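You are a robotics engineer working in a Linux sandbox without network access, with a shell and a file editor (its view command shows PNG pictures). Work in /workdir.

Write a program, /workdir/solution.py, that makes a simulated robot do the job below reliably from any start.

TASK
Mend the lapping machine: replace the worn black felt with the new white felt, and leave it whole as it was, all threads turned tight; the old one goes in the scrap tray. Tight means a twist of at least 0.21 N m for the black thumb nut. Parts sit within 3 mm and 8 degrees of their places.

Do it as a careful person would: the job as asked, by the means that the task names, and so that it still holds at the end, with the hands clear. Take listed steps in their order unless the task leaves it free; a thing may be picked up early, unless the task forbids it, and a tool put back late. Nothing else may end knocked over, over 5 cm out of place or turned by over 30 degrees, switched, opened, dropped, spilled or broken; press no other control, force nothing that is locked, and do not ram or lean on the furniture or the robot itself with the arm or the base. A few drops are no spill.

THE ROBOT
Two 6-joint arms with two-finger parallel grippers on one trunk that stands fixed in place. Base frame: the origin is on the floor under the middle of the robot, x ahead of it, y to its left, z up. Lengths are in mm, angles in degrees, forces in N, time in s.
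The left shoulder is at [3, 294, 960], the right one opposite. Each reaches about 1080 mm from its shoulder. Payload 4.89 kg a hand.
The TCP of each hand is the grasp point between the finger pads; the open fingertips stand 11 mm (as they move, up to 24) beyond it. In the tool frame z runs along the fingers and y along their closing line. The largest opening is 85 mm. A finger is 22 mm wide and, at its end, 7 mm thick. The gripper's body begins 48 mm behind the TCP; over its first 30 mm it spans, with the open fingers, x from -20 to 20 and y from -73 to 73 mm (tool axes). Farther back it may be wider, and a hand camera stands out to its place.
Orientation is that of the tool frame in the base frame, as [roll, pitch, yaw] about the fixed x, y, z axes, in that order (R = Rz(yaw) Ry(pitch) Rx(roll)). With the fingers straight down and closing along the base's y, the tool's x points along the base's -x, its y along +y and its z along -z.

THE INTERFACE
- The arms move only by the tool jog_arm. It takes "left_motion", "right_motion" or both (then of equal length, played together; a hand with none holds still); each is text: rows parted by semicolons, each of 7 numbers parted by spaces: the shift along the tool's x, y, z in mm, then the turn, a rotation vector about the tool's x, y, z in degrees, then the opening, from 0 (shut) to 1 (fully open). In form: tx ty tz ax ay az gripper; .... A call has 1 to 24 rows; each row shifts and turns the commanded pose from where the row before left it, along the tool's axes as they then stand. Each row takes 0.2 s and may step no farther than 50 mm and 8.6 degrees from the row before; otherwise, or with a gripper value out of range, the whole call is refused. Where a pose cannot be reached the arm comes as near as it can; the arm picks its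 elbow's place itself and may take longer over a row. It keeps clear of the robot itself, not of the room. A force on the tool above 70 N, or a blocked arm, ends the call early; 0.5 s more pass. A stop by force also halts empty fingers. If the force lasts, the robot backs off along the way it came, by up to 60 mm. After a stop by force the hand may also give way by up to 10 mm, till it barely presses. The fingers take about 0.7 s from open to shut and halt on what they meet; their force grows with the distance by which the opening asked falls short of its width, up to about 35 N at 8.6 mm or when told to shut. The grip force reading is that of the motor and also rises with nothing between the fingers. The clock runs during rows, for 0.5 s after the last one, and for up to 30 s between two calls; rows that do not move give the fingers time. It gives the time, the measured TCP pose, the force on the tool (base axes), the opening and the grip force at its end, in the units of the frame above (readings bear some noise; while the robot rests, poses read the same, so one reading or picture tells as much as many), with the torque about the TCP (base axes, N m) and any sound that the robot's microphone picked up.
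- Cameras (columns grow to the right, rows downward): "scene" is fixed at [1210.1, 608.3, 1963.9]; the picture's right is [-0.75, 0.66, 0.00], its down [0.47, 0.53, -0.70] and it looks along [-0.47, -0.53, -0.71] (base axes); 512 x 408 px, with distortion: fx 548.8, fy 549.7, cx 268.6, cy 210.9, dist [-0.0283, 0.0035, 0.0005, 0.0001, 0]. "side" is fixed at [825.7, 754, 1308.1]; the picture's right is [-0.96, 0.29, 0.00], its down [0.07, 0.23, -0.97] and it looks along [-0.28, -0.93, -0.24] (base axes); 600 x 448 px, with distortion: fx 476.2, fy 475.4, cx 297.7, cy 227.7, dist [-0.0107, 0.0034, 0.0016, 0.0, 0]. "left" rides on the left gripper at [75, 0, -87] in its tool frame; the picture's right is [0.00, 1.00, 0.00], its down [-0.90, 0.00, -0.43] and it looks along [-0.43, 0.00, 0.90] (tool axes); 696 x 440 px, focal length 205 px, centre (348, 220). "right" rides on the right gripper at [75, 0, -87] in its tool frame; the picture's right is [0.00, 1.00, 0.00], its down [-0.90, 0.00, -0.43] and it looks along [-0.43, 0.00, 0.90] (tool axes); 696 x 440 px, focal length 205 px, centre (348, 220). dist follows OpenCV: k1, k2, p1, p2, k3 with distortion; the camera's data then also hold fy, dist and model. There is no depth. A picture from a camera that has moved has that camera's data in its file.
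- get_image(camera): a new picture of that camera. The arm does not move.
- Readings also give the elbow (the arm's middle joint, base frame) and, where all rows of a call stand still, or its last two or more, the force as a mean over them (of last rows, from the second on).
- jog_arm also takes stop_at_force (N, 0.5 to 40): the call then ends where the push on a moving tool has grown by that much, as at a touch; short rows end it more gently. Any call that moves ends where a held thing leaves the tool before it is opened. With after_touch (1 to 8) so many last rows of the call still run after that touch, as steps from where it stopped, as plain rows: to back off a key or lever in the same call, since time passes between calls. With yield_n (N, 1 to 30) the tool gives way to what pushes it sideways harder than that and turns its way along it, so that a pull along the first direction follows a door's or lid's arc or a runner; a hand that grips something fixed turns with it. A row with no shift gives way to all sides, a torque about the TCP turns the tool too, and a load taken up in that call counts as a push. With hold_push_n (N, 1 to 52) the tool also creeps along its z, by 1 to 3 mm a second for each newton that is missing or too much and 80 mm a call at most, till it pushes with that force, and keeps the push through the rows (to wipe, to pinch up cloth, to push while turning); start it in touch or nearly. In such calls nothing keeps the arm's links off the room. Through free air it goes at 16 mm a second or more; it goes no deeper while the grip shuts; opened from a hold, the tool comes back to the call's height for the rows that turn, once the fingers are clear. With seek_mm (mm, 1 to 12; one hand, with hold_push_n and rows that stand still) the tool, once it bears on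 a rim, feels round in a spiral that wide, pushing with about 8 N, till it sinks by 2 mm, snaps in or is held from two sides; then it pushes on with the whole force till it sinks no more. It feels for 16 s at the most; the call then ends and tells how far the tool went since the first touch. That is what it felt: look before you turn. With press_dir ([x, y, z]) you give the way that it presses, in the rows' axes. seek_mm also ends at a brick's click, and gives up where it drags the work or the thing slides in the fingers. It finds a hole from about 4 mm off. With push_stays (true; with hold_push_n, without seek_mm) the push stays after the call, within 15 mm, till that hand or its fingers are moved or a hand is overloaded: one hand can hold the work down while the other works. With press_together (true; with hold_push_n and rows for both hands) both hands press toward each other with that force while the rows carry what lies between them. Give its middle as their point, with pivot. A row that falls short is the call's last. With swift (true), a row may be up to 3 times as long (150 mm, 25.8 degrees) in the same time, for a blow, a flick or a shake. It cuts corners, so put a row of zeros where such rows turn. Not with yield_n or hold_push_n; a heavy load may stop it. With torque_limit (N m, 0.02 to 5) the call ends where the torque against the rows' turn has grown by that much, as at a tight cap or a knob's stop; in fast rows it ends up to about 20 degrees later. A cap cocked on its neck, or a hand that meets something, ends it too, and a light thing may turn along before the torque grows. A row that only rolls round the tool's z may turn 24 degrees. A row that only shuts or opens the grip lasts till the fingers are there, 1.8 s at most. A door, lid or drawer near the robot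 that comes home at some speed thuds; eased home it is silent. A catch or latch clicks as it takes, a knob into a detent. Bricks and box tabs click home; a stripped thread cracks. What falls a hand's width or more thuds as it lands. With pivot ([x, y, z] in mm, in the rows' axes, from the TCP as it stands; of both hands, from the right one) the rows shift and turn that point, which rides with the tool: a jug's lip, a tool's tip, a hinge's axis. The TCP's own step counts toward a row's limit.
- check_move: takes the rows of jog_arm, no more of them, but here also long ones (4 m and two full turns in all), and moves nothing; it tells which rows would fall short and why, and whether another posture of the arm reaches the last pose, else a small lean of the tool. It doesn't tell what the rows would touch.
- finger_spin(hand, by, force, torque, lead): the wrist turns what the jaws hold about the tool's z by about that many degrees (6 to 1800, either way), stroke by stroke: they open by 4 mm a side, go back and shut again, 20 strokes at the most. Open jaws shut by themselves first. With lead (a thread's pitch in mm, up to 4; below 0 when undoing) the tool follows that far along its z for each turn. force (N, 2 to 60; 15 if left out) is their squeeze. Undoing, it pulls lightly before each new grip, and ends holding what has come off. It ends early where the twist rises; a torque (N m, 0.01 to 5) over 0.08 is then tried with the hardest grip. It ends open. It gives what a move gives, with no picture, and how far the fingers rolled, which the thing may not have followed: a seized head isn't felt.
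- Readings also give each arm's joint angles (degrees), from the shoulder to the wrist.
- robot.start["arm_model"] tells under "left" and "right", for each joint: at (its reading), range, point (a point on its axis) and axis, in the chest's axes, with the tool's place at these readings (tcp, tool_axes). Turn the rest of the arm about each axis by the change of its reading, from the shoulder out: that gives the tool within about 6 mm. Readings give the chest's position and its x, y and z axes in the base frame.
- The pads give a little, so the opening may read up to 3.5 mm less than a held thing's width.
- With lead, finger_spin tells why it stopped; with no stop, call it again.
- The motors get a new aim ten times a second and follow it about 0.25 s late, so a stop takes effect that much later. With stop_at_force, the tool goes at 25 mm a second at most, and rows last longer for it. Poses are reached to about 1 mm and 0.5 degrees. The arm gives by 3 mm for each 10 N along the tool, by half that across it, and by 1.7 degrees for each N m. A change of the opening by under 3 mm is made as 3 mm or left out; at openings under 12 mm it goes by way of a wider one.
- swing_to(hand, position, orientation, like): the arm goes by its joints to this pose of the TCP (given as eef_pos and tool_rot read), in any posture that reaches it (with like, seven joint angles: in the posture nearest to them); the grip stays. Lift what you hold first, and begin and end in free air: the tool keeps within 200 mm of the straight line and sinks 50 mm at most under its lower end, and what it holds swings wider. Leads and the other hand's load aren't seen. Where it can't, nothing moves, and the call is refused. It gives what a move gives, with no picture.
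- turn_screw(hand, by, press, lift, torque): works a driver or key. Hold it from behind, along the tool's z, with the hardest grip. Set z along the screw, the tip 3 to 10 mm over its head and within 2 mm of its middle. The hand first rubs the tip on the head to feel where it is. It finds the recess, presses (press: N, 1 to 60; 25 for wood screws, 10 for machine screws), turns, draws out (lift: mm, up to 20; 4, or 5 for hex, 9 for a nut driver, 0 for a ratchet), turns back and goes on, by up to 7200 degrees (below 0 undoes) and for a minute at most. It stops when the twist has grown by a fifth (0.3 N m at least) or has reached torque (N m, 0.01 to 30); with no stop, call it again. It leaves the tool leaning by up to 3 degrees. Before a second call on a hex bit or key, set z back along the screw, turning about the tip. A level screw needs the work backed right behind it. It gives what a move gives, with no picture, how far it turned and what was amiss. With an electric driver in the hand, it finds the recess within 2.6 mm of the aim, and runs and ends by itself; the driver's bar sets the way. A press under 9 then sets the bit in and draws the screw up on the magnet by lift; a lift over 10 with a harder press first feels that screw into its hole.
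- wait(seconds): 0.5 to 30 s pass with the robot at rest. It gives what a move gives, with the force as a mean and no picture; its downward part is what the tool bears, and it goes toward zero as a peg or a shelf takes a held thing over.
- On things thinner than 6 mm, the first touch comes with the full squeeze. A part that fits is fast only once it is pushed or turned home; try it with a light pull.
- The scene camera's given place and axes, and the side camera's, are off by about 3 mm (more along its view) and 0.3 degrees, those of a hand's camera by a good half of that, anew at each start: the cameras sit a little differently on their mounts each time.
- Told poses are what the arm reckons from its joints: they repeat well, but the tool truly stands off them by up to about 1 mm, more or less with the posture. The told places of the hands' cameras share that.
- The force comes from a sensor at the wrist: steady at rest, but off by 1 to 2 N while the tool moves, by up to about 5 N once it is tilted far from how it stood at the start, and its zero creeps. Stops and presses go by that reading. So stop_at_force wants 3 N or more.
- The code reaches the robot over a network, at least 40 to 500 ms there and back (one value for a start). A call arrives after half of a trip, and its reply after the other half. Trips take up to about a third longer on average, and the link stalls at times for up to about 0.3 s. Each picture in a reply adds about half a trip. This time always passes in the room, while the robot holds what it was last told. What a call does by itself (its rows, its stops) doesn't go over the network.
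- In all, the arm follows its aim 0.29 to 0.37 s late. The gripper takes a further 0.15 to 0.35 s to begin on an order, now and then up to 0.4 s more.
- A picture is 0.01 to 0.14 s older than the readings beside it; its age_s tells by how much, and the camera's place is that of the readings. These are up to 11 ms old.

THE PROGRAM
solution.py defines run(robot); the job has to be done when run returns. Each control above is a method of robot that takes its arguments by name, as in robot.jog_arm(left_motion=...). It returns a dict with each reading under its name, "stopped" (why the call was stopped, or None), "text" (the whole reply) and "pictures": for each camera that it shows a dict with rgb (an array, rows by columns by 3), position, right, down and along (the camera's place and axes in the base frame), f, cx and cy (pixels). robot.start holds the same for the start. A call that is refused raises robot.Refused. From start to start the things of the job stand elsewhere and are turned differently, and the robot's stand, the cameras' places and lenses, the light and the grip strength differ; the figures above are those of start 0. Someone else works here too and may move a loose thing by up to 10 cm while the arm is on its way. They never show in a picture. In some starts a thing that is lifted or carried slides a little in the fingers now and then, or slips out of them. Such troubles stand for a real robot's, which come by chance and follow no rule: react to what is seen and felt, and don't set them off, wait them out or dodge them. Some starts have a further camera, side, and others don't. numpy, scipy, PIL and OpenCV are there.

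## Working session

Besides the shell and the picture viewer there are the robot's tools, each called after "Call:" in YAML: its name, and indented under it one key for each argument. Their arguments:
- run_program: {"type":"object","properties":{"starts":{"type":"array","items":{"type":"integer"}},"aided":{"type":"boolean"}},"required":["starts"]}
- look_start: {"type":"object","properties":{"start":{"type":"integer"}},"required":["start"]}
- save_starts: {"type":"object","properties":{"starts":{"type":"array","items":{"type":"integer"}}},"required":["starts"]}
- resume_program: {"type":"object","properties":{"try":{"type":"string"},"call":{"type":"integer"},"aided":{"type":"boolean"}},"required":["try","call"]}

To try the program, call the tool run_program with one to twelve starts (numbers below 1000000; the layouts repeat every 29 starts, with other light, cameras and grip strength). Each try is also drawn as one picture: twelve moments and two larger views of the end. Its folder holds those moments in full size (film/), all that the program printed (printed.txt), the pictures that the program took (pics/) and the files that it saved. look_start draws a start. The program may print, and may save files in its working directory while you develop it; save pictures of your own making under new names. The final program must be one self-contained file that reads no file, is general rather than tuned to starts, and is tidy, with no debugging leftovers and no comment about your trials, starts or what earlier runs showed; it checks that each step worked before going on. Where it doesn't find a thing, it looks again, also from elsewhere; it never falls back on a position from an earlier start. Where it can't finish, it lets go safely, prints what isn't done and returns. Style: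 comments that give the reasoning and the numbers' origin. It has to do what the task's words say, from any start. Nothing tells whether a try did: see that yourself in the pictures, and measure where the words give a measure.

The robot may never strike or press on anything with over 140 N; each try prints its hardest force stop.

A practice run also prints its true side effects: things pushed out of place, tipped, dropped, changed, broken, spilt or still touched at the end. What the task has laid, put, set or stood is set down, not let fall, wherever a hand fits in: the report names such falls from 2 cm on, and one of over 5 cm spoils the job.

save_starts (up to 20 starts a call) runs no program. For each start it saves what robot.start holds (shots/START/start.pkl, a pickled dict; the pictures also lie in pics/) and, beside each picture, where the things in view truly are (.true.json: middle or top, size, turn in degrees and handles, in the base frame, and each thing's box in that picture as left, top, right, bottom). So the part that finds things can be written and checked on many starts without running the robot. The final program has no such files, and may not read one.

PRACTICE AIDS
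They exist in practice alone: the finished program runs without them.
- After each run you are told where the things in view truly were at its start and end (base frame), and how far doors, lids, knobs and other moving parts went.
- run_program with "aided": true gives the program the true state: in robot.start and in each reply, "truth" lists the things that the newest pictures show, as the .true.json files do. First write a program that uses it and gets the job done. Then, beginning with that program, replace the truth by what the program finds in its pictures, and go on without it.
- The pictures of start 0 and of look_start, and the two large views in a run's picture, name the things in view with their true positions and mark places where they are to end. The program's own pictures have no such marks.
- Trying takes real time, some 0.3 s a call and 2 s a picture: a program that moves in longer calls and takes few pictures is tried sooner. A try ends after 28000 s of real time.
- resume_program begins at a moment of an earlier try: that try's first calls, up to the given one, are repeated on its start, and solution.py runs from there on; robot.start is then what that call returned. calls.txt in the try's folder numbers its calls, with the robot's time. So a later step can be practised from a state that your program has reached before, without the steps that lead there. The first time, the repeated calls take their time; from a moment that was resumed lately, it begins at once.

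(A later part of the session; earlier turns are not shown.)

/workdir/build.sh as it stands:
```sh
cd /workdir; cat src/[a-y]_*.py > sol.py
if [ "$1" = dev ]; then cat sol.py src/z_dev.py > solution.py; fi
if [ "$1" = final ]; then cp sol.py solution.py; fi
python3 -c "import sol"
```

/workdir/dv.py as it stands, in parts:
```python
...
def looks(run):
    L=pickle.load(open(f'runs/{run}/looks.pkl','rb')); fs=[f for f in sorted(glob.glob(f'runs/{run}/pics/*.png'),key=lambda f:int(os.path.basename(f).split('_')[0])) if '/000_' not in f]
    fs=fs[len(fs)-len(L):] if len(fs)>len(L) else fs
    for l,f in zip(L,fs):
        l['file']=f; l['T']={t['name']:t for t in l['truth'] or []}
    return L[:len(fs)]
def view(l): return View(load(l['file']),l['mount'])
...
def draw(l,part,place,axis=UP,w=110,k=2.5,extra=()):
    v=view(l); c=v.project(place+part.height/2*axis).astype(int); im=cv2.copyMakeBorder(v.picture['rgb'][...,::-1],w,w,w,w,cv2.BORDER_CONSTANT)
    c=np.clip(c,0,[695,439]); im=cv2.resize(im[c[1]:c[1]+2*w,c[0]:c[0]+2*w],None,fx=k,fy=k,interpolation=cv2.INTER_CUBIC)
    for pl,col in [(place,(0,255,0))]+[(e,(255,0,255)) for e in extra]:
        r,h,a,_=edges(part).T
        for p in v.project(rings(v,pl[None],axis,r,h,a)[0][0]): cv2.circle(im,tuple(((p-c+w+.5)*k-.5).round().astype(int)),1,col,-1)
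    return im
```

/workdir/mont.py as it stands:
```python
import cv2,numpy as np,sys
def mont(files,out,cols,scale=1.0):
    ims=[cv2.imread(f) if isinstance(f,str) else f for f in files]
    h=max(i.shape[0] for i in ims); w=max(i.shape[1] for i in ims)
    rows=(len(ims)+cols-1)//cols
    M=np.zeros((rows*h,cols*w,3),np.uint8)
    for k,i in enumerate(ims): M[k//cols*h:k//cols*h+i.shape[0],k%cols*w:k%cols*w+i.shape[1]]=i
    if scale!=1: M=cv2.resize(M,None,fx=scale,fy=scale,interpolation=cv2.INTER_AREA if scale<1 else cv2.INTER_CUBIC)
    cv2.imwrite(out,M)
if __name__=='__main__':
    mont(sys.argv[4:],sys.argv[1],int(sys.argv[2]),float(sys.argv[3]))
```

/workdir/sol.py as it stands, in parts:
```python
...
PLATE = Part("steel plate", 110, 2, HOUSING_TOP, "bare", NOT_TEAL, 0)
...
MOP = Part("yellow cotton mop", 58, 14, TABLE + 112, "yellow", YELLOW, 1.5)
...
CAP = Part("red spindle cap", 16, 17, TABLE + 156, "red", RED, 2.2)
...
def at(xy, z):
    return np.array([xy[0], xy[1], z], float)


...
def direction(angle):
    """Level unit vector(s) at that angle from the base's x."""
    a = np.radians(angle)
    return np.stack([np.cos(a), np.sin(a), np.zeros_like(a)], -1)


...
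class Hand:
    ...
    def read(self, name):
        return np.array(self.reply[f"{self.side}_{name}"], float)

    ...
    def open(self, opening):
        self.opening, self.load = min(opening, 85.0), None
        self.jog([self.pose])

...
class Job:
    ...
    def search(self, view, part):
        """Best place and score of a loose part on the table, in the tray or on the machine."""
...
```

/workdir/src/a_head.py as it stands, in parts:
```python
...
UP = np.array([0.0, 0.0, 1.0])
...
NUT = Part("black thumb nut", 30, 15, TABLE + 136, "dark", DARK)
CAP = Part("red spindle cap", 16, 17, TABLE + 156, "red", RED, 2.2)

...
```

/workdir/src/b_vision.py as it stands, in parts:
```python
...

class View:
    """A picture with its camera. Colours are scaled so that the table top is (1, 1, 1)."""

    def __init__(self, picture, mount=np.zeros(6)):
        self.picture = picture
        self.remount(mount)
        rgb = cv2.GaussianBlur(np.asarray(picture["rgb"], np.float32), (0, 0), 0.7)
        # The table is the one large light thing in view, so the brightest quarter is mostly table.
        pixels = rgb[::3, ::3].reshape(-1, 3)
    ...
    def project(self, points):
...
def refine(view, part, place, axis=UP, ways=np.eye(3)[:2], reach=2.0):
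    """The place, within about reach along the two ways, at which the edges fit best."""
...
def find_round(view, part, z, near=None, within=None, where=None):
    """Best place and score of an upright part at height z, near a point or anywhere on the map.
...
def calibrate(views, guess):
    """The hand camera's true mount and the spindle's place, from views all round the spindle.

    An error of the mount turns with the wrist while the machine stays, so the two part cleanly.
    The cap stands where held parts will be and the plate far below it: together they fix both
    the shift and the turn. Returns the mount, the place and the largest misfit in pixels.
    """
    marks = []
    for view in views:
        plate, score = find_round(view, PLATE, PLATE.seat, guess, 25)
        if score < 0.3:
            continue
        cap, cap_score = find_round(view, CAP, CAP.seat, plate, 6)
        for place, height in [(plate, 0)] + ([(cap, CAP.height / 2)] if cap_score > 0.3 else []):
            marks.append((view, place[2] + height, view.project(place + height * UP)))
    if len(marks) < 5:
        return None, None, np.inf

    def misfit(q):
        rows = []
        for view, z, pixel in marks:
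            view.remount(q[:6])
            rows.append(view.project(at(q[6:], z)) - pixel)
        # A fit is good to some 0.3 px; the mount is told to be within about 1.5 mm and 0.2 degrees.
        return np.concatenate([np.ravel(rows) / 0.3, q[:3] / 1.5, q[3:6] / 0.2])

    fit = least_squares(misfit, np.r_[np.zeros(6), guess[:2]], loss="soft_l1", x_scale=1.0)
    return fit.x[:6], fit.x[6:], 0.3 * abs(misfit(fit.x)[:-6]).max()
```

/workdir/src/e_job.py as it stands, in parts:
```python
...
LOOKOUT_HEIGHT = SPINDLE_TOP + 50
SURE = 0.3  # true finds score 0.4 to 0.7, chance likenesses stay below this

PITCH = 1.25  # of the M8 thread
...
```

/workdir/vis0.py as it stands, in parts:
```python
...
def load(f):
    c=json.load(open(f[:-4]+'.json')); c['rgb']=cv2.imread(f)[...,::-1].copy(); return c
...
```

Call:
run_program:
  starts: [1,2,4,5,6,8]
  aided: true

```text
start 1: the program ran to its end; ended at 703 s after 319 calls; force stops 0; side effects: none; picture: runs/014_start1/film.png
truly, at the start (base frame, mm): lapping machine middle [700.0, -189.0, 1022.0], turned -120.0 degrees; white felt middle [693.0, -40.0, 947.0], turned -99.0 degrees; brass spacer middle [700.0, -189.0, 1044.0], turned -120.0 degrees; yellow cotton mop middle [700.0, -189.0, 1059.0], turned -120.0 degrees; clamp flange middle [700.0, -189.0, 1071.0], turned -120.0 degrees; black thumb nut middle [700.0, -189.0, 1083.0], turned -120.0 degrees; red spindle cap middle [700.0, -189.0, 1104.0], turned -120.0 degrees; worn black felt middle [700.0, -189.0, 1029.0], turned -120.0 degrees; scrap tray top [655.0, 132.0, 944.0], turned -80.0 degrees
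truly, at the end (base frame, mm): lapping machine middle [700.0, -189.0, 1022.0], turned -120.0 degrees; white felt middle [700.0, -189.0, 1029.0], turned -69.0 degrees; brass spacer middle [699.0, -189.0, 1044.0], turned -117.0 degrees; yellow cotton mop middle [700.0, -189.0, 1059.0], turned -119.0 degrees; clamp flange middle [699.0, -189.0, 1071.0], turned -116.0 degrees; black thumb nut middle [700.0, -189.0, 1083.0], turned 137.0 degrees; red spindle cap middle [700.0, -189.0, 1104.0], turned -118.0 degrees; worn black felt middle [658.0, 132.0, 951.0], turned -75.0 degrees; scrap tray top [655.0, 132.0, 944.0], turned -80.0 degrees; bench scale tare button middle [834.0, -40.0, 959.0], slid to -0.0 (shut 0.0, open 2.0); polishing cloth middle [907.0, -197.0, 941.0], its own corners [[808.0, -94.0, 941.0], [802.0, -291.0, 941.0], [1001.0, -297.0, 941.0], [1007.0, -100.0, 941.0]], 100% lying open; bench scale middle [920.0, 15.0, 949.0], turned -90.0 degrees; scrap tray middle [655.0, 132.0, 952.0], turned -80.0 degrees; order card middle [1075.0, -150.0, 941.0], its own corners [[1037.0, -203.0, 940.0], [1113.0, -203.0, 940.0], [1113.0, -98.0, 940.0], [1037.0, -98.0, 940.0]], 100% lying open; ink pad middle [885.0, 163.0, 948.0], turned -90.0 degrees
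truly, parts that move: bench scale tare button slides from 0 (shut) to 2 (open) mm: -0 at the start, -0 to -0 on the way, -0 at the end
the arm did not get through (out of reach); looking again
calls 319

start 2: the program ran to its end; ended at 545 s after 305 calls; force stops 0; side effects: none; picture: runs/014_start2/film.png
truly, at the start (base frame, mm): lapping machine middle [665.0, -58.0, 1022.0], turned -107.0 degrees; white felt middle [685.0, 72.0, 947.0], turned -98.0 degrees; brass spacer middle [665.0, -58.0, 1044.0], turned -107.0 degrees; yellow cotton mop middle [665.0, -58.0, 1059.0], turned -107.0 degrees; clamp flange middle [665.0, -58.0, 1071.0], turned -107.0 degrees; black thumb nut middle [665.0, -58.0, 1083.0], turned -107.0 degrees; red spindle cap middle [665.0, -58.0, 1104.0], turned -107.0 degrees; worn black felt middle [665.0, -58.0, 1029.0], turned -107.0 degrees; scrap tray top [725.0, 196.0, 944.0], turned -84.0 degrees
truly, at the end (base frame, mm): lapping machine middle [665.0, -58.0, 1022.0], turned -107.0 degrees; white felt middle [666.0, -58.0, 1029.0], turned -29.0 degrees; brass spacer middle [665.0, -58.0, 1044.0], turned -109.0 degrees; yellow cotton mop middle [665.0, -58.0, 1059.0], turned -107.0 degrees; clamp flange middle [665.0, -58.0, 1071.0], turned -107.0 degrees; black thumb nut middle [665.0, -58.0, 1083.0], turned 151.0 degrees; red spindle cap middle [665.0, -58.0, 1104.0], turned -109.0 degrees; worn black felt middle [726.0, 196.0, 951.0], turned -153.0 degrees; scrap tray top [725.0, 196.0, 944.0], turned -84.0 degrees; bench scale tare button middle [834.0, 60.0, 959.0], slid to -0.0 (shut 0.0, open 2.0); polishing cloth middle [908.0, -97.0, 941.0], its own corners [[808.0, 6.0, 941.0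], [802.0, -191.0, 941.0], [1001.0, -197.0, 941.0], [1007.0, 0.0, 941.0]], 100% lying open; scrap tray middle [725.0, 196.0, 952.0], turned -84.0 degrees; bench scale middle [920.0, 115.0, 949.0], turned -90.0 degrees; ink pad middle [885.0, 263.0, 948.0], turned -90.0 degrees
truly, parts that move: bench scale tare button slides from 0 (shut) to 2 (open) mm: -0 at the start, -0 to -0 on the way, -0 at the end
calls 305

start 4: the program ran to its end; ended at 625 s after 310 calls; force stops 0; side effects: none; picture: runs/014_start4/film.png
truly, at the start (base frame, mm): lapping machine middle [715.0, -191.0, 1022.0], turned -95.0 degrees; white felt middle [745.0, 10.0, 947.0], turned -90.0 degrees; brass spacer middle [715.0, -191.0, 1044.0], turned -95.0 degrees; yellow cotton mop middle [715.0, -191.0, 1059.0], turned -95.0 degrees; clamp flange middle [715.0, -191.0, 1071.0], turned -95.0 degrees; black thumb nut middle [715.0, -191.0, 1083.0], turned -95.0 degrees; red spindle cap middle [715.0, -191.0, 1104.0], turned -95.0 degrees; worn black felt middle [715.0, -191.0, 1029.0], turned -95.0 degrees; scrap tray top [747.0, 147.0, 944.0], turned -164.0 degrees
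truly, at the end (base frame, mm): lapping machine middle [715.0, -191.0, 1022.0], turned -95.0 degrees; white felt middle [716.0, -191.0, 1029.0], turned -105.0 degrees; brass spacer middle [715.0, -191.0, 1044.0], turned -101.0 degrees; yellow cotton mop middle [715.0, -191.0, 1059.0], turned -94.0 degrees; clamp flange middle [715.0, -191.0, 1071.0], turned -94.0 degrees; black thumb nut middle [715.0, -191.0, 1083.0], turned 156.0 degrees; red spindle cap middle [715.0, -191.0, 1104.0], turned -104.0 degrees; worn black felt middle [748.0, 147.0, 951.0], turned -42.0 degrees; scrap tray top [747.0, 147.0, 944.0], turned -164.0 degrees; bench scale tare button middle [934.0, 10.0, 959.0], slid to -0.0 (shut 0.0, open 2.0); polishing cloth middle [1008.0, -147.0, 941.0], its own corners [[908.0, -43.0, 941.0], [902.0, -241.0, 941.0], [1101.0, -247.0, 941.0], [1107.0, -50.0, 941.0]], 100% lying open; scrap tray middle [747.0, 147.0, 952.0], turned -164.0 degrees; bench scale middle [1020.0, 65.0, 949.0], turned -90.0 degrees
truly, parts that move: bench scale tare button slides from 0 (shut) to 2 (open) mm: -0 at the start, -0 to -0 on the way, -0 at the end
calls 310

start 5: the program ran to its end; ended at 629 s after 310 calls; force stops 0; side effects: none; picture: runs/014_start5/film.png
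truly, at the start (base frame, mm): lapping machine middle [786.0, -173.0, 1022.0], turned -118.0 degrees; white felt middle [759.0, 14.0, 947.0], turned -99.0 degrees; brass spacer middle [786.0, -173.0, 1044.0], turned -118.0 degrees; yellow cotton mop middle [786.0, -173.0, 1059.0], turned -118.0 degrees; clamp flange middle [786.0, -173.0, 1071.0], turned -118.0 degrees; black thumb nut middle [786.0, -173.0, 1083.0], turned -118.0 degrees; red spindle cap middle [786.0, -173.0, 1104.0], turned -118.0 degrees; worn black felt middle [786.0, -173.0, 1029.0], turned -118.0 degrees; scrap tray top [806.0, 140.0, 944.0], turned -114.0 degrees
truly, at the end (base frame, mm): lapping machine middle [786.0, -173.0, 1022.0], turned -118.0 degrees; white felt middle [787.0, -173.0, 1029.0], turned -107.0 degrees; brass spacer middle [786.0, -173.0, 1044.0], turned -116.0 degrees; yellow cotton mop middle [786.0, -173.0, 1059.0], turned -118.0 degrees; clamp flange middle [786.0, -173.0, 1071.0], turned -118.0 degrees; black thumb nut middle [786.0, -173.0, 1083.0], turned 140.0 degrees; red spindle cap middle [786.0, -173.0, 1104.0], turned -110.0 degrees; worn black felt middle [807.0, 140.0, 951.0], turned -105.0 degrees; scrap tray top [806.0, 140.0, 944.0], turned -114.0 degrees; bench scale tare button middle [984.0, 10.0, 959.0], slid to -0.0 (shut 0.0, open 2.0); polishing cloth middle [1057.0, -147.0, 941.0], its own corners [[958.0, -44.0, 941.0], [952.0, -241.0, 941.0], [1151.0, -247.0, 941.0], [1157.0, -50.0, 941.0]], 100% lying open; scrap tray middle [806.0, 140.0, 952.0], turned -114.0 degrees; bench scale middle [1070.0, 65.0, 949.0], turned -90.0 degrees
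truly, parts that move: bench scale tare button slides from 0 (shut) to 2 (open) mm: -0 at the start, -0 to -0 on the way, -0 at the end
calls 310

start 6: the program ran to its end; ended at 657 s after 363 calls; force stops 0; side effects: none; picture: runs/014_start6/film.png
truly, at the start (base frame, mm): lapping machine middle [812.0, -168.0, 1022.0], turned -65.0 degrees; white felt middle [724.0, 9.0, 947.0], turned -81.0 degrees; brass spacer middle [812.0, -168.0, 1044.0], turned -65.0 degrees; yellow cotton mop middle [812.0, -168.0, 1059.0], turned -65.0 degrees; clamp flange middle [812.0, -168.0, 1071.0], turned -65.0 degrees; black thumb nut middle [812.0, -168.0, 1083.0], turned -65.0 degrees; red spindle cap middle [812.0, -168.0, 1104.0], turned -65.0 degrees; worn black felt middle [812.0, -168.0, 1029.0], turned -65.0 degrees; scrap tray top [749.0, 158.0, 944.0], turned -84.0 degrees
truly, at the end (base frame, mm): lapping machine middle [812.0, -168.0, 1022.0], turned -65.0 degrees; white felt middle [812.0, -168.0, 1029.0], turned -95.0 degrees; brass spacer middle [812.0, -169.0, 1044.0], turned -65.0 degrees; yellow cotton mop middle [811.0, -168.0, 1059.0], turned -69.0 degrees; clamp flange middle [811.0, -168.0, 1071.0], turned -67.0 degrees; black thumb nut middle [812.0, -168.0, 1083.0], turned -169.0 degrees; red spindle cap middle [812.0, -168.0, 1104.0], turned -64.0 degrees; worn black felt middle [747.0, 157.0, 951.0], turned -27.0 degrees; scrap tray top [749.0, 158.0, 944.0], turned -84.0 degrees; polishing cloth middle [1008.0, -147.0, 941.0], its own corners [[908.0, -43.0, 941.0], [902.0, -241.0, 941.0], [1101.0, -247.0, 941.0], [1107.0, -50.0, 941.0]], 100% lying open; bench scale tare button middle [934.0, 10.0, 959.0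], slid to -0.0 (shut 0.0, open 2.0); bench scale middle [1020.0, 65.0, 949.0], turned -90.0 degrees; scrap tray middle [749.0, 158.0, 952.0], turned -84.0 degrees; order card middle [1175.0, -100.0, 941.0], its own corners [[1137.0, -152.0, 940.0], [1213.0, -152.0, 940.0], [1213.0, -48.0, 940.0], [1137.0, -48.0, 940.0]], 100% lying open
truly, parts that move: bench scale tare button slides from 0 (shut) to 2 (open) mm: -0 at the start, -0 to -0 on the way, -0 at the end
the red spindle cap did not go onto the spindle; looking again
the red spindle cap did not go onto the spindle; looking again
calls 363

start 8: the program ran to its end; ended at 301 s after 156 calls; force stops 0; side effects: none; picture: runs/014_start8/film.png
truly, at the start (base frame, mm): lapping machine middle [739.0, -130.0, 1022.0], turned -90.0 degrees; white felt middle [676.0, -2.0, 947.0], turned -73.0 degrees; brass spacer middle [739.0, -130.0, 1044.0], turned -90.0 degrees; yellow cotton mop middle [739.0, -130.0, 1059.0], turned -90.0 degrees; clamp flange middle [739.0, -130.0, 1071.0], turned -90.0 degrees; black thumb nut middle [739.0, -130.0, 1083.0], turned -90.0 degrees; red spindle cap middle [739.0, -130.0, 1104.0], turned -90.0 degrees; worn black felt middle [739.0, -130.0, 1029.0], turned -90.0 degrees; scrap tray top [692.0, 172.0, 944.0], turned -71.0 degrees
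truly, at the end (base frame, mm): lapping machine middle [739.0, -130.0, 1022.0], turned -90.0 degrees; white felt middle [676.0, -2.0, 947.0], turned -73.0 degrees; brass spacer middle [739.0, -131.0, 1044.0], turned -88.0 degrees; yellow cotton mop middle [600.0, -30.0, 947.0], turned -78.0 degrees; clamp flange middle [629.0, -110.0, 945.0], turned -86.0 degrees; black thumb nut middle [641.0, -190.0, 947.0], turned -175.0 degrees; red spindle cap middle [740.0, 10.0, 948.0], turned -80.0 degrees; worn black felt middle [739.0, -131.0, 1029.0], turned -88.0 degrees; scrap tray top [692.0, 172.0, 944.0], turned -71.0 degrees; scrap tray middle [692.0, 172.0, 952.0], turned -71.0 degrees; bench scale tare button middle [834.0, 10.0, 959.0], slid to -0.0 (shut 0.0, open 2.0); ink pad middle [885.0, 213.0, 948.0], turned -90.0 degrees; tan leather gift tag middle [825.0, 315.0, 941.0], turned -90.0 degrees; bench scale middle [920.0, 65.0, 949.0], turned -90.0 degrees; pink leather gift tag middle [877.0, 315.0, 941.0], turned -90.0 degrees
truly, parts that move: bench scale tare button slides from 0 (shut) to 2 (open) mm: -0 at the start, -0 to -0 on the way, -0 at the end
the brass spacer did not come off; looking again
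the brass spacer lies where the hand cannot get at it; looking again
the brass spacer lies where the hand cannot get at it; looking again
the brass spacer lies where the hand cannot get at it; looking again
the brass spacer lies where the hand cannot get at it; looking again
FAILED Trouble('the brass spacer lies where the hand cannot get at it')
calls 156
```

```bash
cd /workdir; echo == 1; grep -B16 -A6 -m1 "^!!" runs/014_start1/log.txt | cut -c1-330; echo == 8;  grep -B12 -A22 -m1 "^!!" runs/014_start8/log.txt | cut -c1-250; echo == 6; grep -B12 -A2 "^> back_off" runs/014_start6/log.txt | grep "#\|TRUE\|>" | cut -c1-250 | head -48; tail -22 runs/014_start6/log.txt | cut -c1-250
```

```text
== 1
   #292 t651 r1  [700.1, -189.4, 1101.0] j6 -36 F [-3.6, 0.2, 0.2] Mz 0.27 w 29.5  
   #293 t652 r1  [699.8, -189.7, 1101.0] j6 -32 F [-1.9, 0.2, -0.1] Mz 0.24 w 29.5  
   #294 t654 r1  [700.0, -189.5, 1101.0] j6 -30 F [-0.4, 2.2, 0.8] Mz 0.31 w 29.3  
   #295 t655 r1  [699.9, -189.6, 1101.0] j6 -27 F [-1.3, 0.5, 0.0] Mz 0.36 w 29.3  
   #296 t657 r1  [699.9, -189.6, 1101.0] j6 -26 F [-0.4, -0.1, -0.3] Mz 0.01 w 44.0  
   #297 t658 r3  [700.1, -189.4, 1139.1] j6 -26 F [0.1, 0.1, 0.3] Mz -0.01 w 44.0  
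   #298 look right
      TRUE black thumb nut [700.0, -189.0, 1083.0] yaw 137.0 tilt 0
> bring cap fit
> pick cap
> table_grip cap
  = table_grip -> [760.1  -80.4  966.6   15.96   0.  ] (0.0s)
  = route [ 700.23 -189.47 1139.42   29.47    0.  ] [ 760.1   -80.4  1008.6    15.96    0.  ] 30.00 None -> ([ 707.26 -182.04 1144.69   27.75    3.97] [ 720.52 -151.87 1148.38   18.98    0.  ] [ 760.1   -80.4  1008.6    15.96    0.  ]) (1.0s)
   #299 t662 r2  [706.7, -182.0, 1145.4] j6 -24 F [0.1, -0.5, -0.2] Mz -0.01 w 30.0  
   #300 t664 r3  [717.3, -150.9, 1148.3] j6 -12 F [0.0, -0.5, 0.1] Mz 0.0 w 30.0  
   #301 t666 r6  [753.4, -76.0, 1009.5] j6 -4 F [0.2, 0.0, 0.5] Mz 0.01 w 30.0  
!! pick the arm did not get through (out of reach)
> back_off
> survey cap
  = route [ 753.4  -76.  1009.5   20.9    0.4] [ 638.24  -61.11 1154.     20.47    0.  ] 30.00 None -> ([ 638.24  -61.11 1154.     20.47    0.  ]) (0.0s)
   #302 t668 r7  [638.2, -61.8, 1154.2] j6 -0 F [0.5, -0.4, 0.3] Mz 0.0 w 30.0  
   #303 look right
> check_machine .
== 8
   #131 t250 r6  [683.4, -89.0, 1117.7] j6 10 F [-0.3, 0.3, 0.1] Mz 0.01 w 38.0  
   #132 t251 r3  [702.3, -98.6, 1147.5] j6 2 F [-0.5, 0.7, 0.1] Mz -0.01 w 38.0  
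   #133 t253 r3  [738.8, -130.7, 1148.9] j6 0 F [-0.5, 0.2, 0.1] Mz 0.0 w 38.0  
   #134 look right
> check_machine .
  = find_round plate 1002.00 [ 738.99 -130.41] 130 -> ([ 737.99 -129.51 1002.  ] 0.59) (0.1s)
  = check_machine -> True (0.1s)
   #135 t257 r18 {'stop_at_force': 5} [739.1, -130.4, 1062.1] j6 0 F [-0.2, 0.3, 0.7] Mz 0.01 w 38.0  
> grip spacer [ 0.    0.   26.58]
   #136 t259 r1  [739.1, -130.4, 1062.2] j6 0 F [-0.3, 0.1, 1.1] Mz 0.01 w 23.6  
   #137 t261 r18 {'stop_at_force': 14} [739.0, -130.5, 1078.0] j6 0 F [-0.4, 0.3, 0.3] Mz -0.04 w 8.0 stopped in row 5 (right hand): the held thing left the tool; the commanded pose is now the measured one 
   #138 t262 r15 {'stop_at_force': 14} [739.0, -130.4, 1078.8] j6 0 F [-1.7, 0.1, 0.1] Mz -0.03 w 8.0 stopped in row 4 (right hand): the force on the tool changed by as much as was asked; the commanded pose now l 
!! take_off the brass spacer did not come off
> back_off
   #139 t263 r1  [739.3, -130.4, 1078.4] j6 0 F [-0.4, 0.3, 0.0] Mz 0.0 w 37.6  
   #140 t267 r14 {'stop_at_force': 12} [739.0, -130.3, 1146.9] j6 0 F [-0.6, 0.4, -0.1] Mz 0.0 w 37.6  
> survey spacer
  = route [ 738.99 -130.41 1148.     12.64    0.  ] [ 663.94    4.43 1154.     24.64    0.  ] 38.00 None -> ([ 663.94    4.43 1154.     24.64    0.  ]) (0.0s)
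   #141 t269 r6  [663.8, 4.3, 1153.0] j6 -0 F [-0.2, 0.1, 0.7] Mz 0.01 w 37.6  
   #142 look right
> check_machine .
  = find_round plate 1002.00 [ 738.99 -130.41] 130 -> ([ 738.49 -131.01 1002.  ] 0.53) (0.1s)
  = check_machine -> True (0.1s)
  = find_tray -> ([690. 174.] 20.00 0.94) (1.6s)
  = find_round white 940.00 [674.2  -1.6 940. ] 6 -> ([674.2  -1.1 940. ] 0.64) (0.0s)
  = find_round cap 940.00 [740.1  11.6 940. ] 6 -> ([739.   10.9 940. ] 0.64) (0.0s)
  = find_round nut 940.00 [ 641.2 -188.8  940. ] 6 -> ([ 639.2 -191.9  940. ] 0.70) (0.0s)
  = find_round flange 940.00 [ 630.  -109.5  940. ] 6 -> ([ 627.2 -109.7  940. ] 0.55) (0.0s)
  = find_round mop 940.00 [600.  -28.6 940. ] 6 -> ([596.9 -29.3 940. ] 0.73) (0.0s)
> search . spacer
  = find_round spacer 940.00 -> ([ 817.5 -178.8  940. ] 0.22) (0.1s)
  = find_round spacer 944.00 -> (None 0.00) (0.0s)
  = find_round spacer 1004.00 -> ([ 764.5 -150.2 1004. ] 0.20) (0.0s)
  = search -> ([ 817.5 -178.8  940. ] 0.22) (0.3s)
  = route [ 663.87    4.37 1153.5    24.64    0.  ] [ 552.98  129.41 1154.     37.64    0.  ] 38.00 None -> ([ 552.98  129.41 1154.     37.64    0.  ]) (0.0s)
== 6
> go_over_spindle [ 0.   0.  26.6] 0.00
  = route [ 779.95  -29.9  1008.15   18.98    0.  ] [ 811.8  -168.89 1148.6     8.74    0.  ] 16 (cap [ 0.   0.  26.6]) -> ([ 788.1   -59.53 1060.96   13.61    0.  ] [ 791.56 -132.85 1149.28   14.36    0.  ] [ 811.8  -168.89 1148.6     8.74    0.  ])
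   #303 t554 r4  [788.1, -59.7, 1061.1] j6 3 F [0.7, 0.2, -0.6] Mz 0.0 w 15.9  
   #304 t556 r5  [792.3, -133.2, 1148.9] j6 -3 F [0.0, 0.0, -0.1] Mz -0.01 w 15.9  
   #305 t557 r3  [812.4, -168.4, 1148.4] j6 -0 F [0.5, 0.4, -0.4] Mz 0.01 w 15.9  
   #306 look right
      TRUE red spindle cap [813.0, -168.0, 1131.0] yaw -65.0 tilt 0
> check_machine .
  = find_round plate 1002.00 [ 811.8  -168.89] 130 -> ([ 811.1  -169.09 1002.  ] 0.58) (0.0s)
  = check_machine -> True (0.0s)
   #307 t560 r8 {'stop_at_force': 4} [812.0, -169.0, 1127.4] j6 -0 F [-0.3, -0.2, 0.3] Mz -0.01 w 15.9  
   #308 t561 r5 {'stop_at_force': 16} [811.5, -168.7, 1122.7] j6 -0 F [-3.0, 0.4, 9.0] Mz -0.01 w 15.9  
> back_off
   #309 t563 r7 {'stop_at_force': 12} [812.3, -168.2, 1148.9] j6 -0 F [0.9, 0.8, -0.6] Mz -0.01 w 15.9  
> park cap
   #310 t566 r3  [782.5, -170.5, 1150.7] j6 5 F [1.0, 0.2, -0.4] Mz 0.0 w 15.9  
   #311 t567 r3  [763.0, -171.8, 1122.3] j6 10 F [0.3, 0.0, 0.5] Mz -0.01 w 15.9  
   #312 t569 r5  [710.3, -220.1, 1009.1] j6 -1 F [0.5, 0.0, -0.7] Mz -0.01 w 15.9  
> set_down cap [ 710.   -220.    966.6     5.74    0.  ]
   #313 t570 r2  [710.1, -219.7, 986.2] j6 -1 F [0.7, -0.1, 0.1] Mz -0.01 w 15.9  
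   #314 t573 r12 {'stop_at_force': 4} [710.7, -220.1, 966.4] j6 -1 F [0.6, -0.1, 0.6] Mz -0.01 w 15.9 stopped in row 12 (right hand): the force on the tool changed by as much as was asked; the commanded pose now  
   #315 t574 r1  [710.7, -220.1, 966.4] j6 -1 F [0.4, -0.2, 0.3] Mz 0.0 w 29.6  
   #316 t576 r3  [710.4, -220.1, 1008.8] j6 -1 F [0.5, -0.4, -0.7] Mz -0.01 w 29.6  
   #317 look right
      TRUE red spindle cap [711.0, -220.0, 948.0] yaw -68.0 tilt 0
  = find_round cap 940.00 [ 710. -220.  940.] 12 -> ([ 711.4 -220.   940. ] 0.59) (0.0s)
> back_off
> survey cap
  = route [ 710.2  -220.05 1008.7     5.74    0.  ] [ 740.9   -19.41 1154.     20.7     0.  ] 30.00 None -> ([ 703.69 -192.6  1027.69    2.79    0.93] [ 722.93  -97.   1110.54    9.42   15.51] [ 740.9   -19.41 1154.     20.7     0.  ]) (0.9s)
> go_over_spindle [ 0.   0.  26.6] 0.00
  = route [ 711.55 -220.2  1008.4     5.47    0.  ] [ 811.8  -168.89 1148.6     8.74    0.  ] 16 (cap [ 0.   0.  26.6]) -> ([ 743.09 -209.66 1093.58   24.5     0.  ] [ 797.62 -181.9  1154.12   15.49    0.  ] [ 811.8  -168.89 1148.6     8.74    0.  ])
   #329 t600 r4  [744.2, -209.6, 1093.4] j6 -18 F [0.3, -0.2, -0.7] Mz -0.02 w 15.9  
   #330 t602 r4  [797.4, -181.4, 1153.2] j6 -8 F [0.2, 0.0, -0.4] Mz -0.03 w 15.9  
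   #331 t603 r2  [811.9, -168.3, 1148.9] j6 -1 F [0.5, -0.7, 0.2] Mz -0.02 w 15.9  
   #332 look right
      TRUE red spindle cap [811.0, -168.0, 1131.0] yaw -64.0 tilt 0
> check_machine .
  = find_round plate 1002.00 [ 811.8  -168.89] 130 -> ([ 811.4  -169.49 1002.  ] 0.57) (0.1s)
  = check_machine -> True (0.1s)
   #333 t605 r8 {'stop_at_force': 4} [811.8, -168.9, 1126.4] j6 -1 F [0.9, 0.4, 0.5] Mz -0.02 w 15.9  
   #334 t607 r5 {'stop_at_force': 16} [811.7, -169.0, 1122.9] j6 -1 F [1.4, -0.3, 8.9] Mz -0.01 w 15.9  
> back_off
   #335 t609 r7 {'stop_at_force': 12} [811.7, -168.8, 1147.0] j6 -1 F [-0.1, -0.3, -0.3] Mz -0.01 w 15.9  
> park cap
   #336 t611 r3  [781.7, -169.7, 1149.5] j6 5 F [0.6, -0.4, -0.3] Mz -0.01 w 15.9  
   #337 t612 r3  [762.3, -172.4, 1121.7] j6 10 F [0.1, -0.1, 0.1] Mz 0.0 w 15.9  
   #338 t614 r5  [710.1, -220.7, 1008.6] j6 -0 F [0.7, -0.2, 0.0] Mz 0.01 w 15.9  
> set_down cap [ 710.   -220.    966.6     5.74    0.  ]
  = find_round cap 940.00 [ 710.8 -223.7  940. ] 12 -> ([ 710.3 -220.6  940. ] 0.59) (0.0s)
   #352 t641 r9 {'stop_at_force': 5} [711.3, -220.4, 966.4] j6 -0 F [0.3, 0.1, -0.3] Mz -0.01 w 29.6  
> grip cap [ 0.   0.  26.6]
   #353 t643 r1  [711.2, -220.5, 966.4] j6 -0 F [0.6, 0.1, -0.1] Mz -0.01 w 15.9  
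   #354 t644 r3  [711.5, -220.2, 1008.8] j6 -0 F [1.1, -0.2, -0.5] Mz -0.03 w 15.9  
> fit cap
> go_over_spindle [ 0.   0.  26.6] 0.00
  = route [ 710.9  -220.4  1008.7     5.42    0.  ] [ 811.8  -168.89 1148.6     8.74    0.  ] 16 (cap [ 0.   0.  26.6]) -> ([ 742.44 -209.86 1093.58   24.45    0.  ] [ 797.62 -181.9  1154.12   15.49    0.  ] [ 811.8  -168.89 1148.6     8.74    0.  ])
   #355 t646 r4  [743.3, -209.4, 1092.9] j6 -19 F [0.9, -0.6, -1.4] Mz -0.01 w 15.9  
   #356 t648 r4  [797.3, -181.1, 1153.3] j6 -8 F [0.8, -0.5, -0.4] Mz 0.0 w 15.9  
   #357 t649 r2  [811.5, -168.3, 1148.6] j6 -0 F [0.5, -0.3, -0.2] Mz 0.0 w 15.9  
   #358 look right
      TRUE red spindle cap [810.0, -168.0, 1131.0] yaw -64.0 tilt 0
> check_machine .
  = find_round plate 1002.00 [ 811.8  -168.89] 130 -> ([ 811.3  -169.19 1002.  ] 0.57) (0.0s)
  = check_machine -> True (0.0s)
   #359 t652 r8 {'stop_at_force': 4} [811.9, -168.3, 1126.7] j6 -0 F [1.9, -0.7, 0.5] Mz 0.01 w 15.9  
   #360 t653 r5 {'stop_at_force': 16} [812.6, -168.5, 1122.0] j6 -0 F [3.2, -0.1, 9.4] Mz 0.0 w 15.9  heard: snap
   #361 t655 r1  [812.6, -168.5, 1122.0] j6 -0 F [0.6, 0.1, -0.4] Mz -0.01 w 29.6  
   #362 t656 r3  [811.8, -168.4, 1142.6] j6 -0 F [0.9, -0.1, -0.6] Mz -0.01 w 29.6  
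   #363 look right
      TRUE red spindle cap [812.0, -168.0, 1104.0] yaw -64.0 tilt 0
```

```bash
cd /workdir && sed -n '/^> screw_down/,/^> bring cap/p' runs/014_start1/log.txt | tail -48 | cut -c1-110 | awk 'NR<12 || NR%2==0'; for s in 1 2 4 5 6; do echo == $s; grep -h "seek_mm" runs/014_start$s/log.txt | cut -c1-20,90-330; grep "calibrate\|move_machine" runs/014_start$s/log.txt | tail -5 | cut -c1-100 | tr '\n' ' '; echo; sed -n '/^> unscrew/,/^> park nut/p;/^> screw_down/,/^> bring cap/p' runs/014_start$s/log.txt | python3 -c "
import sys,re,numpy as np
F=np.array([eval(m.group(1)) for l in sys.stdin for m in [re.search(r'F (\[.*?\])',l)] if m]); print('side max %.1f'%np.hypot(F[:,0],F[:,1]).max(),'z',F[:,2].min(),F[:,2].max())"; done
```

```text
   #253 t563 r14 {'torque_limit': 0.1} [701.1, -188.7, 1105.8] j6 160 F [0.2, -0.4, 0.0] Mz 0.03 w 29.5  
   #254 t565 r1  [701.1, -188.8, 1105.8] j6 160 F [-0.3, -0.4, -0.1] Mz 0.0 w 44.0  
   #255 t569 r14  [701.3, -188.7, 1105.9] j6 -160 F [-0.4, -0.3, -0.2] Mz 0.0 w 44.0  
   #256 t570 r1  [700.3, -189.1, 1106.0] j6 -160 F [-0.4, 0.0, -0.2] Mz 0.0 w 44.0  
   #257 t572 r1  [700.3, -189.3, 1106.1] j6 -160 F [-0.5, -0.8, 0.4] Mz 0.0 w 30.0  
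   #258 t577 r14 {'torque_limit': 0.1} [700.3, -189.2, 1105.0] j6 160 F [-0.2, -0.1, 0.5] Mz 0.03 w 30.0  
   #259 t579 r1  [700.3, -189.2, 1105.0] j6 160 F [-0.3, 0.0, 0.2] Mz 0.01 w 44.4  
   #260 t583 r14  [700.5, -189.2, 1104.8] j6 -160 F [0.1, -1.2, 0.4] Mz 0.01 w 44.4  
   #261 t584 r1  [700.6, -189.2, 1104.9] j6 -160 F [-0.1, -0.8, 0.5] Mz 0.01 w 44.4  
   #262 t586 r1  [700.5, -189.3, 1105.0] j6 -160 F [0.1, -1.0, 1.2] Mz 0.0 w 30.0  
   #263 t591 r14 {'torque_limit': 0.1} [700.5, -189.2, 1103.8] j6 160 F [0.1, -0.1, 0.4] Mz 0.03 w 30.0  
   #264 t592 r1  [700.5, -189.2, 1103.8] j6 160 F [0.0, -0.2, 0.6] Mz 0.0 w 44.4  
   #266 t598 r1  [700.5, -189.2, 1103.4] j6 -160 F [0.6, -1.2, 0.0] Mz 0.0 w 44.4  
   #268 t604 r14 {'torque_limit': 0.1} [700.5, -188.9, 1102.1] j6 160 F [-0.2, -0.3, 0.1] Mz 0.04 w 29.5  
   #270 t610 r14  [700.2, -188.4, 1102.4] j6 -160 F [0.2, -0.8, 0.4] Mz 0.0 w 44.0  
   #272 t613 r1  [699.9, -189.1, 1102.7] j6 -160 F [-1.0, -3.4, 0.7] Mz 0.0 w 29.3  
   #274 t620 r1  [699.9, -189.0, 1101.2] j6 160 F [0.3, -0.1, 0.4] Mz -0.01 w 44.0  
   #276 t625 r1  [699.7, -189.0, 1101.3] j6 -160 F [0.2, -0.2, 0.4] Mz 0.0 w 44.4  
   #278 t631 r14 {'torque_limit': 0.1} [700.1, -189.1, 1100.7] j6 84 F [0.4, 1.6, 0.5] Mz -0.03 w 29.3 stopped
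   #280 t635 r7  [700.5, -190.0, 1101.2] j6 -65 F [-0.1, -0.6, 0.6] Mz 0.01 w 44.4  
   #282 t638 r1  [700.2, -189.9, 1101.4] j6 -65 F [-1.5, 0.0, 0.9] Mz 0.0 w 30.0  
   #284 t641 r1  [700.2, -189.8, 1101.3] j6 -59 F [-3.9, -0.7, 0.4] Mz 0.11 w 30.0  
   #286 t643 r1  [700.1, -189.8, 1101.3] j6 -53 F [-3.6, -0.7, -0.5] Mz 0.14 w 30.0  
   #288 t646 r1  [700.0, -189.8, 1101.3] j6 -48 F [-4.5, -0.5, 0.5] Mz 0.18 w 30.0  
   #290 t648 r1  [700.0, -189.7, 1101.3] j6 -41 F [-3.7, -1.1, 0.1] Mz 0.27 w 30.0  
   #292 t651 r1  [700.1, -189.4, 1101.0] j6 -36 F [-3.6, 0.2, 0.2] Mz 0.27 w 29.5  
   #294 t654 r1  [700.0, -189.5, 1101.0] j6 -30 F [-0.4, 2.2, 0.8] Mz 0.31 w 29.3  
   #296 t657 r1  [699.9, -189.6, 1101.0] j6 -26 F [-0.4, -0.1, -0.3] Mz 0.01 w 44.0  
   #298 look right
> bring cap fit
== 1
   #171 t386 r2 {'ho0.8660254037844387]} [695.6, -189.8, 1046.5] j6 0 F [-0.8, -0.2, -0.1] Mz -0.02 w 56.8  
   #207 t465 r2 {'ho88.6, 1073.7] j6 -0 F [-1.2, -1.1, 1.5] Mz 0.02 w 57.5 stopped in row 2 (right hand): it sank and bears again, or is held from two sides; the commanded pose is now t the right tool went since the first touch: [1.3, 0.6, 0.0]
   #242 t537 r2 {'ho89.1, 1108.3] j6 -0 F [-0.7, -0.7, -0.6] Mz 0.02 w 29.5 stopped in row 2 (right hand): it sank and bears again, or is held from two sides; the commanded pose is now t the right tool went since the first touch: [0.2, 0.1, 0.0]
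  = calibrate [ 701.8 -191.1] -> ([ 1.08  0.87 -3.34 -0.22 -0.24 -0.05] [ 700.58 -188.67] 0.35) (0.1 > move_machine [ 700.58 -188.67] > move_machine [ 700.77 -188.91] > move_machine [ 700.3  -189.28] > move_machine [ 700.22 -189.17] 
side max 4.5 z -5.3 3.4
== 2
   #302 t542 r2 {'ho57.2, 1121.8] j6 -1 F [1.0, -0.2, 1.0] Mz -0.02 w 16.0 stopped in row 2 (right hand): it sank and bears again, or is held from two sides; the commanded pose is now t the right tool went since the first touch: [1.4, 0.2, -7.2] | heard: snap
  = calibrate [666.2 -60.3] -> ([ 1.54  0.95 -1.37 -0.11 -0.2  -0.04] [665.67 -57.35] 0.30) (0.1s) > move_machine [665.67 -57.35] > move_machine [665.71 -57.38] > move_machine [665.24 -57.93] > move_machine [665.17 -57.87] 
side max 4.2 z -5.8 4.8
== 4
   #307 t621 r2 {'ho191.2, 1121.4] j6 -1 F [-2.6, 0.6, 0.5] Mz 0.0 w 15.9 stopped in row 2 (right hand): it sank and bears again, or is held from two sides; the commanded pose is now t the right tool went since the first touch: [-2.1, -0.2, -8.0] | heard: snap
> move_machine [ 715.6  -195.11] > move_machine [ 713.5  -191.11] > move_machine [ 713.89 -191.6 ] > move_machine [ 715.15 -190.61] > move_machine [ 715.26 -190.76] 
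side max 3.9 z -5.5 3.0
== 5
  = calibrate [ 785.8 -175.3] -> ([ 1.6   1.34 -1.61 -0.1  -0.08 -0.01] [ 785.9  -173.15] 0.19) (0.2 > move_machine [ 785.9  -173.15] > move_machine [ 785.89 -173.14] > move_machine [ 786.09 -172.98] > move_machine [ 786.   -172.87] 
side max 2.1 z -5.3 2.5
== 6
   #172 t327 r2 {'ho0.8660254037844387]} [806.3, -169.6, 1047.9] j6 -0 F [-5.0, -0.8, 2.3] Mz 0.12 w 57.4  
   #207 t389 r2 {'ho68.4, 1073.1] j6 -0 F [1.2, -0.5, 0.7] Mz 0.0 w 57.0 stopped in row 2 (right hand): it sank and bears again, or is held from two sides; the commanded pose is now t the right tool went since the first touch: [1.2, 0.3, -51.0]
   #225 t418 r2 {'ho68.6, 1094.8] j6 -0 F [0.4, -0.2, 0.6] Mz 0.0 w 35.5 stopped in row 2 (right hand): it sank and bears again, or is held from two sides; the commanded pose is now t the right tool went since the first touch: [0.4, 0.1, -7.7]
  = calibrate [ 812.2 -168.4] -> ([-0.34  0.59 -2.06 -0.16  0.03  0.  ] [ 811.64 -169.  ] 0.22) (0.1 > move_machine [ 811.64 -169.  ] > move_machine [ 811.51 -168.85] > move_machine [ 811.67 -168.72] > move_machine [ 811.8  -168.89] 
side max 3.6 z -5.6 4.1
```

```bash
cd /workdir && cat > t7.py <<'E'
from dv import *
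np.set_printoptions(precision=2)
R=[]; ims=[]
for run in sorted(os.listdir('runs')):
    if run<'013' or not os.path.exists(f'runs/{run}/bench.pkl'): continue
    sp=pickle.load(open(f'runs/{run}/bench.pkl','rb'))['spindle']; L=[l for l in looks(run) if 'measure_machine' in l['who']]
    row=[]
    for part in (PLATE,MOP,CAP):
        e=[]
        for l in L:
            v=View(load(l['file'])); p,sc=refine(v,part,at(sp,part.seat),reach=5)
            e.append((p[:2]-sp)@np.array([direction(l['pose'][3])[:2],direction(l['pose'][3]+90)[:2]]).T)
            if part is CAP and len(ims)<6 and l is L[0]: ims.append(draw(l,CAP,p,w=25,k=8))
        row+=list(np.mean(e,0))
    R.append(row); print(run,np.array(row))
R=np.array(R); print(R.mean(0),R.std(0)); print('cap-plate',(R[:,4:]-R[:,:2]).mean(0),(R[:,4:]-R[:,:2]).std(0),'mop-plate',(R[:,2:4]-R[:,:2]).mean(0),(R[:,2:4]-R[:,:2]).std(0))
mont(ims,'v/m1.png',3)
E
python3 t7.py
```

```text
013_start0 [-0.09  0.59 -0.66  0.69 -1.81  0.95]
013_start10 [-0.25  0.48 -0.82  0.47 -2.17  0.62]
013_start16 [ 0.6  -1.05  0.66 -1.02 -0.57 -0.77]
013_start8 [ 0.86 -0.05  0.74 -0.15 -0.54 -0.08]
014_start1 [ 0.62 -2.16  0.28 -2.04 -0.77 -1.65]
014_start2 [-0.24 -2.41  0.15 -2.26 -1.01 -2.03]
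014_start4 [ 0.52 -0.16 -0.4  -0.03 -1.58 -0.09]
014_start5 [-0.67 -1.89 -0.53 -1.93 -1.53 -1.8 ]
014_start6 [ 0.39  0.44  0.72  0.48 -0.52  0.47]
014_start8 [ 0.96  0.02  0.6  -0.16 -0.46  0.02]
[ 0.27 -0.62  0.07 -0.59 -1.1  -0.44] [0.52 1.1  0.59 1.07 0.59 1.01]
cap-plate [-1.37  0.18] [0.43 0.18] mop-plate [-0.2   0.02] [0.41 0.1 ]
```

View /workdir/v/m1.png

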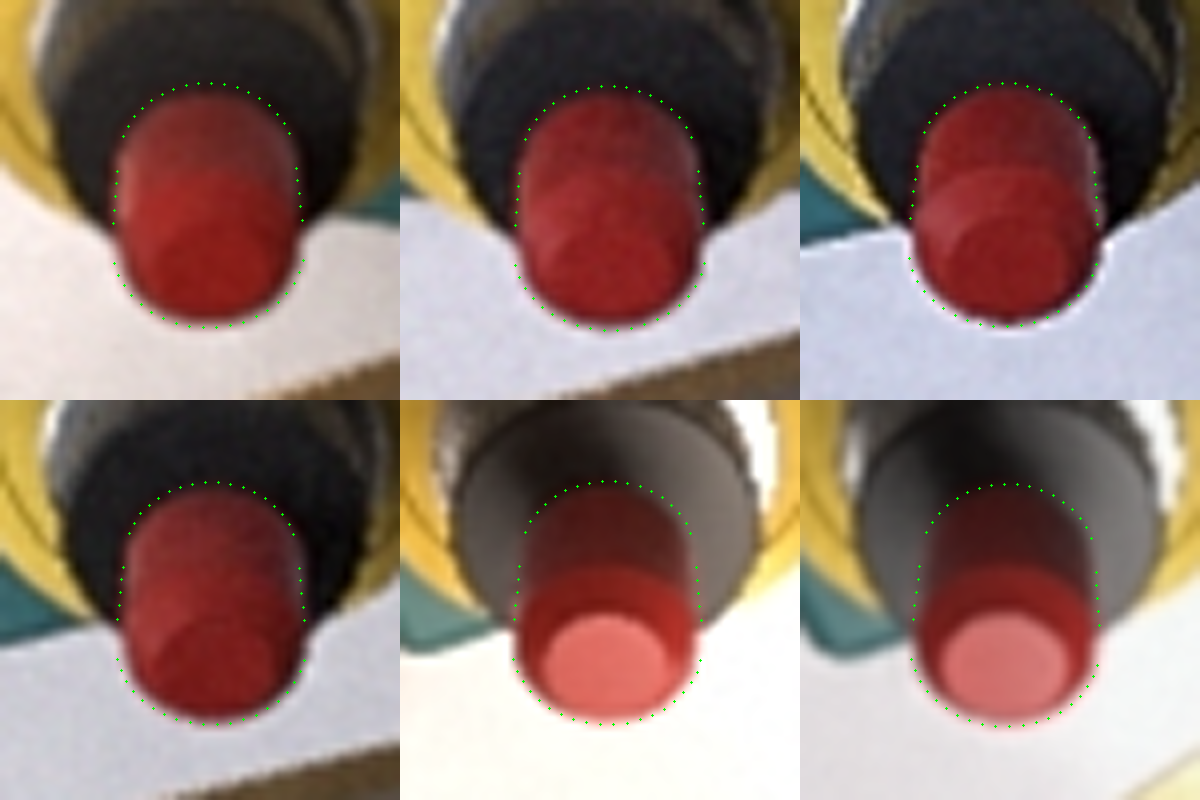

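```bash
cd /workdir && sed -i 's/"red", RED, 2.2)/"red", RED, 3.8)/' src/a_head.py && python3 - <<'E'
s=open('src/b_vision.py').read()
a=s.index('        cap, cap_score = find_round(view, CAP'); b=s.index('    def misfit(q):')
s=s[:a]+'''        for part in (PLATE, MOP, CAP):
            place, score = find_round(view, part, part.seat, plate, 6)
            if score > SURE:
                marks.append((view, part.seat + part.height / 2, view.project(place + part.height / 2 * UP)))
    if len(marks) < 6:
        return None, None, np.inf

'''+s[b:]
s=s.replace("        if score < 0.3:\n            continue","        if score < SURE:\n            continue")
s=s.replace("class View:",'''SURE = 0.3  # true finds score 0.4 to 0.7; chance likenesses stay below this


class View:''')
open('src/b_vision.py','w').write(s)
s=open('src/e_job.py').read()
s=s.replace("SURE = 0.3  # true finds score 0.4 to 0.7, chance likenesses stay below this\n","")
open('src/e_job.py','w').write(s)
E
sh build.sh && python3 t7.py | tail -2 && cat > t8.py <<'E'
from dv import *
np.set_printoptions(precision=2)
for run in sorted(os.listdir('runs')):
    if run<'013' or not os.path.exists(f'runs/{run}/bench.pkl'): continue
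    sp=pickle.load(open(f'runs/{run}/bench.pkl','rb'))['spindle']; LL=looks(run); L=[l for l in LL if 'measure_machine' in l['who']]
    m,xy,err=calibrate([View(load(l['file'])) for l in L],sp)
    out=[]
    for l in LL:
        if 'survey' in l['who'] and len(out)<2:
            p,sc=find_round(View(load(l['file']),m),PLATE,PLATE.seat,sp,20); out.append(p[:2]-sp)
    E=[]
    for l in LL:
        if 'go_over_spindle' in l['who'] or 'check_machine' in l['who']:
            p,sc=find_round(View(load(l['file']),m),PLATE,PLATE.seat,sp,20); E.append('%.1f/%.2f'%(np.linalg.norm(p[:2]-sp),sc) if p is not None else '-')
    print(run,m,xy-sp,'%.2f'%err,*out); print('     ',*E)
E
python3 t8.py
```

```text
[ 0.27 -0.62  0.07 -0.59 -0.5  -0.43] [0.52 1.1  0.59 1.07 0.59 0.99]
cap-plate [-0.77  0.19] [0.44 0.19] mop-plate [-0.2   0.02] [0.41 0.1 ]
013_start0 [-1.17  1.2  -2.55 -0.16 -0.12 -0.08] [-0.02  0.41] 0.55 [-0.3 -1.9] [ 0.3 -2.8]
      0.5/0.55 0.4/0.55 0.4/0.55 0.6/0.55 0.6/0.56 0.6/0.55
013_start10 [-0.7   1.35 -3.05 -0.14 -0.05 -0.04] [-0.38 -0.28] 0.55 [-0.1 -2.1] [ 0.3 -1.8]
      1.1/0.60 1.3/0.59 1.2/0.59 1.0/0.60 1.1/0.60 1.6/0.51 1.7/0.50 0.9/0.60 1.1/0.60 1.1/0.60 1.1/0.60 0.9/0.59
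013_start16 [ 0.58  0.13 -1.43 -0.12 -0.11 -0.03] [0.24 0.2 ] 1.09 [ 1.6 -1.5] [ 1.7 -1.5]
      0.3/0.63 0.4/0.62 0.4/0.63 0.4/0.63 0.3/0.61 0.4/0.58 0.4/0.58 0.4/0.61 0.4/0.63 0.1/0.63
013_start8 [ 0.09  0.09 -2.01 -0.15 -0.01 -0.  ] [-0.02  1.11] 0.70 [0.3 0. ] [ 0.5 -0.3]
      1.2/0.58 1.2/0.58 0.9/0.58
014_start1 [ 1.    0.33 -1.32 -0.16 -0.29 -0.06] [0.32 0.54] 0.28 [ 0.4 -1.1] [ 0.8 -0.9]
      0.4/0.57 0.6/0.57 0.6/0.57 0.3/0.57 0.4/0.57 0.4/0.55 0.5/0.55 0.3/0.57 0.6/0.57 0.4/0.57 0.4/0.57 0.4/0.57
014_start2 [ 1.54  0.29 -0.44 -0.02 -0.21 -0.04] [0.44 0.57] 1.04 [ 0.7 -0.9] [ 1.4 -1.3]
      0.3/0.57 0.6/0.57 0.4/0.57 0.2/0.57 0.6/0.58 0.3/0.52 0.4/0.53 0.5/0.57 0.4/0.57 0.7/0.57 0.4/0.57 0.6/0.57
014_start4 [ 0.06  1.   -3.34 -0.22 -0.    0.  ] [-0.98  0.07] 0.43 [-0.7 -1.6] [-0.4 -2.2]
      1.0/0.60 1.3/0.61 1.3/0.61 0.9/0.61 1.2/0.61 1.5/0.61 1.1/0.57 1.1/0.56 1.1/0.61 1.1/0.61 1.0/0.61 1.3/0.61 1.4/0.61
014_start5 [ 1.65  0.77 -0.6  -0.02 -0.05  0.01] [-0.12 -0.21] 0.62 [ 0.8 -2.1] [ 1.2 -1.9]
      0.8/0.60 0.8/0.59 0.8/0.59 0.7/0.58 0.8/0.59 0.8/0.56 0.9/0.57 0.8/0.59 0.9/0.59 0.6/0.59 0.7/0.59 0.7/0.59
014_start6 [-0.37 -0.03 -0.68 -0.06  0.04  0.01] [-0.21 -0.09] 0.95 [ 0.5 -1.3] [-0.1 -1.6]
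      0.3/0.57 0.2/0.56 0.6/0.56 0.4/0.56 0.5/0.59 0.5/0.48 0.6/0.48 0.4/0.56 0.4/0.59 0.4/0.57 0.4/0.57 0.5/0.58 0.5/0.56 0.3/0.57
014_start8 [ 0.06  0.17 -1.72 -0.18  0.01  0.01] [-0.56  1.04] 0.50 [-0.3 -0.3] [-0.2 -0.5]
      1.0/0.58 0.9/0.59 1.1/0.59 1.1/0.59 1.0/0.59
```

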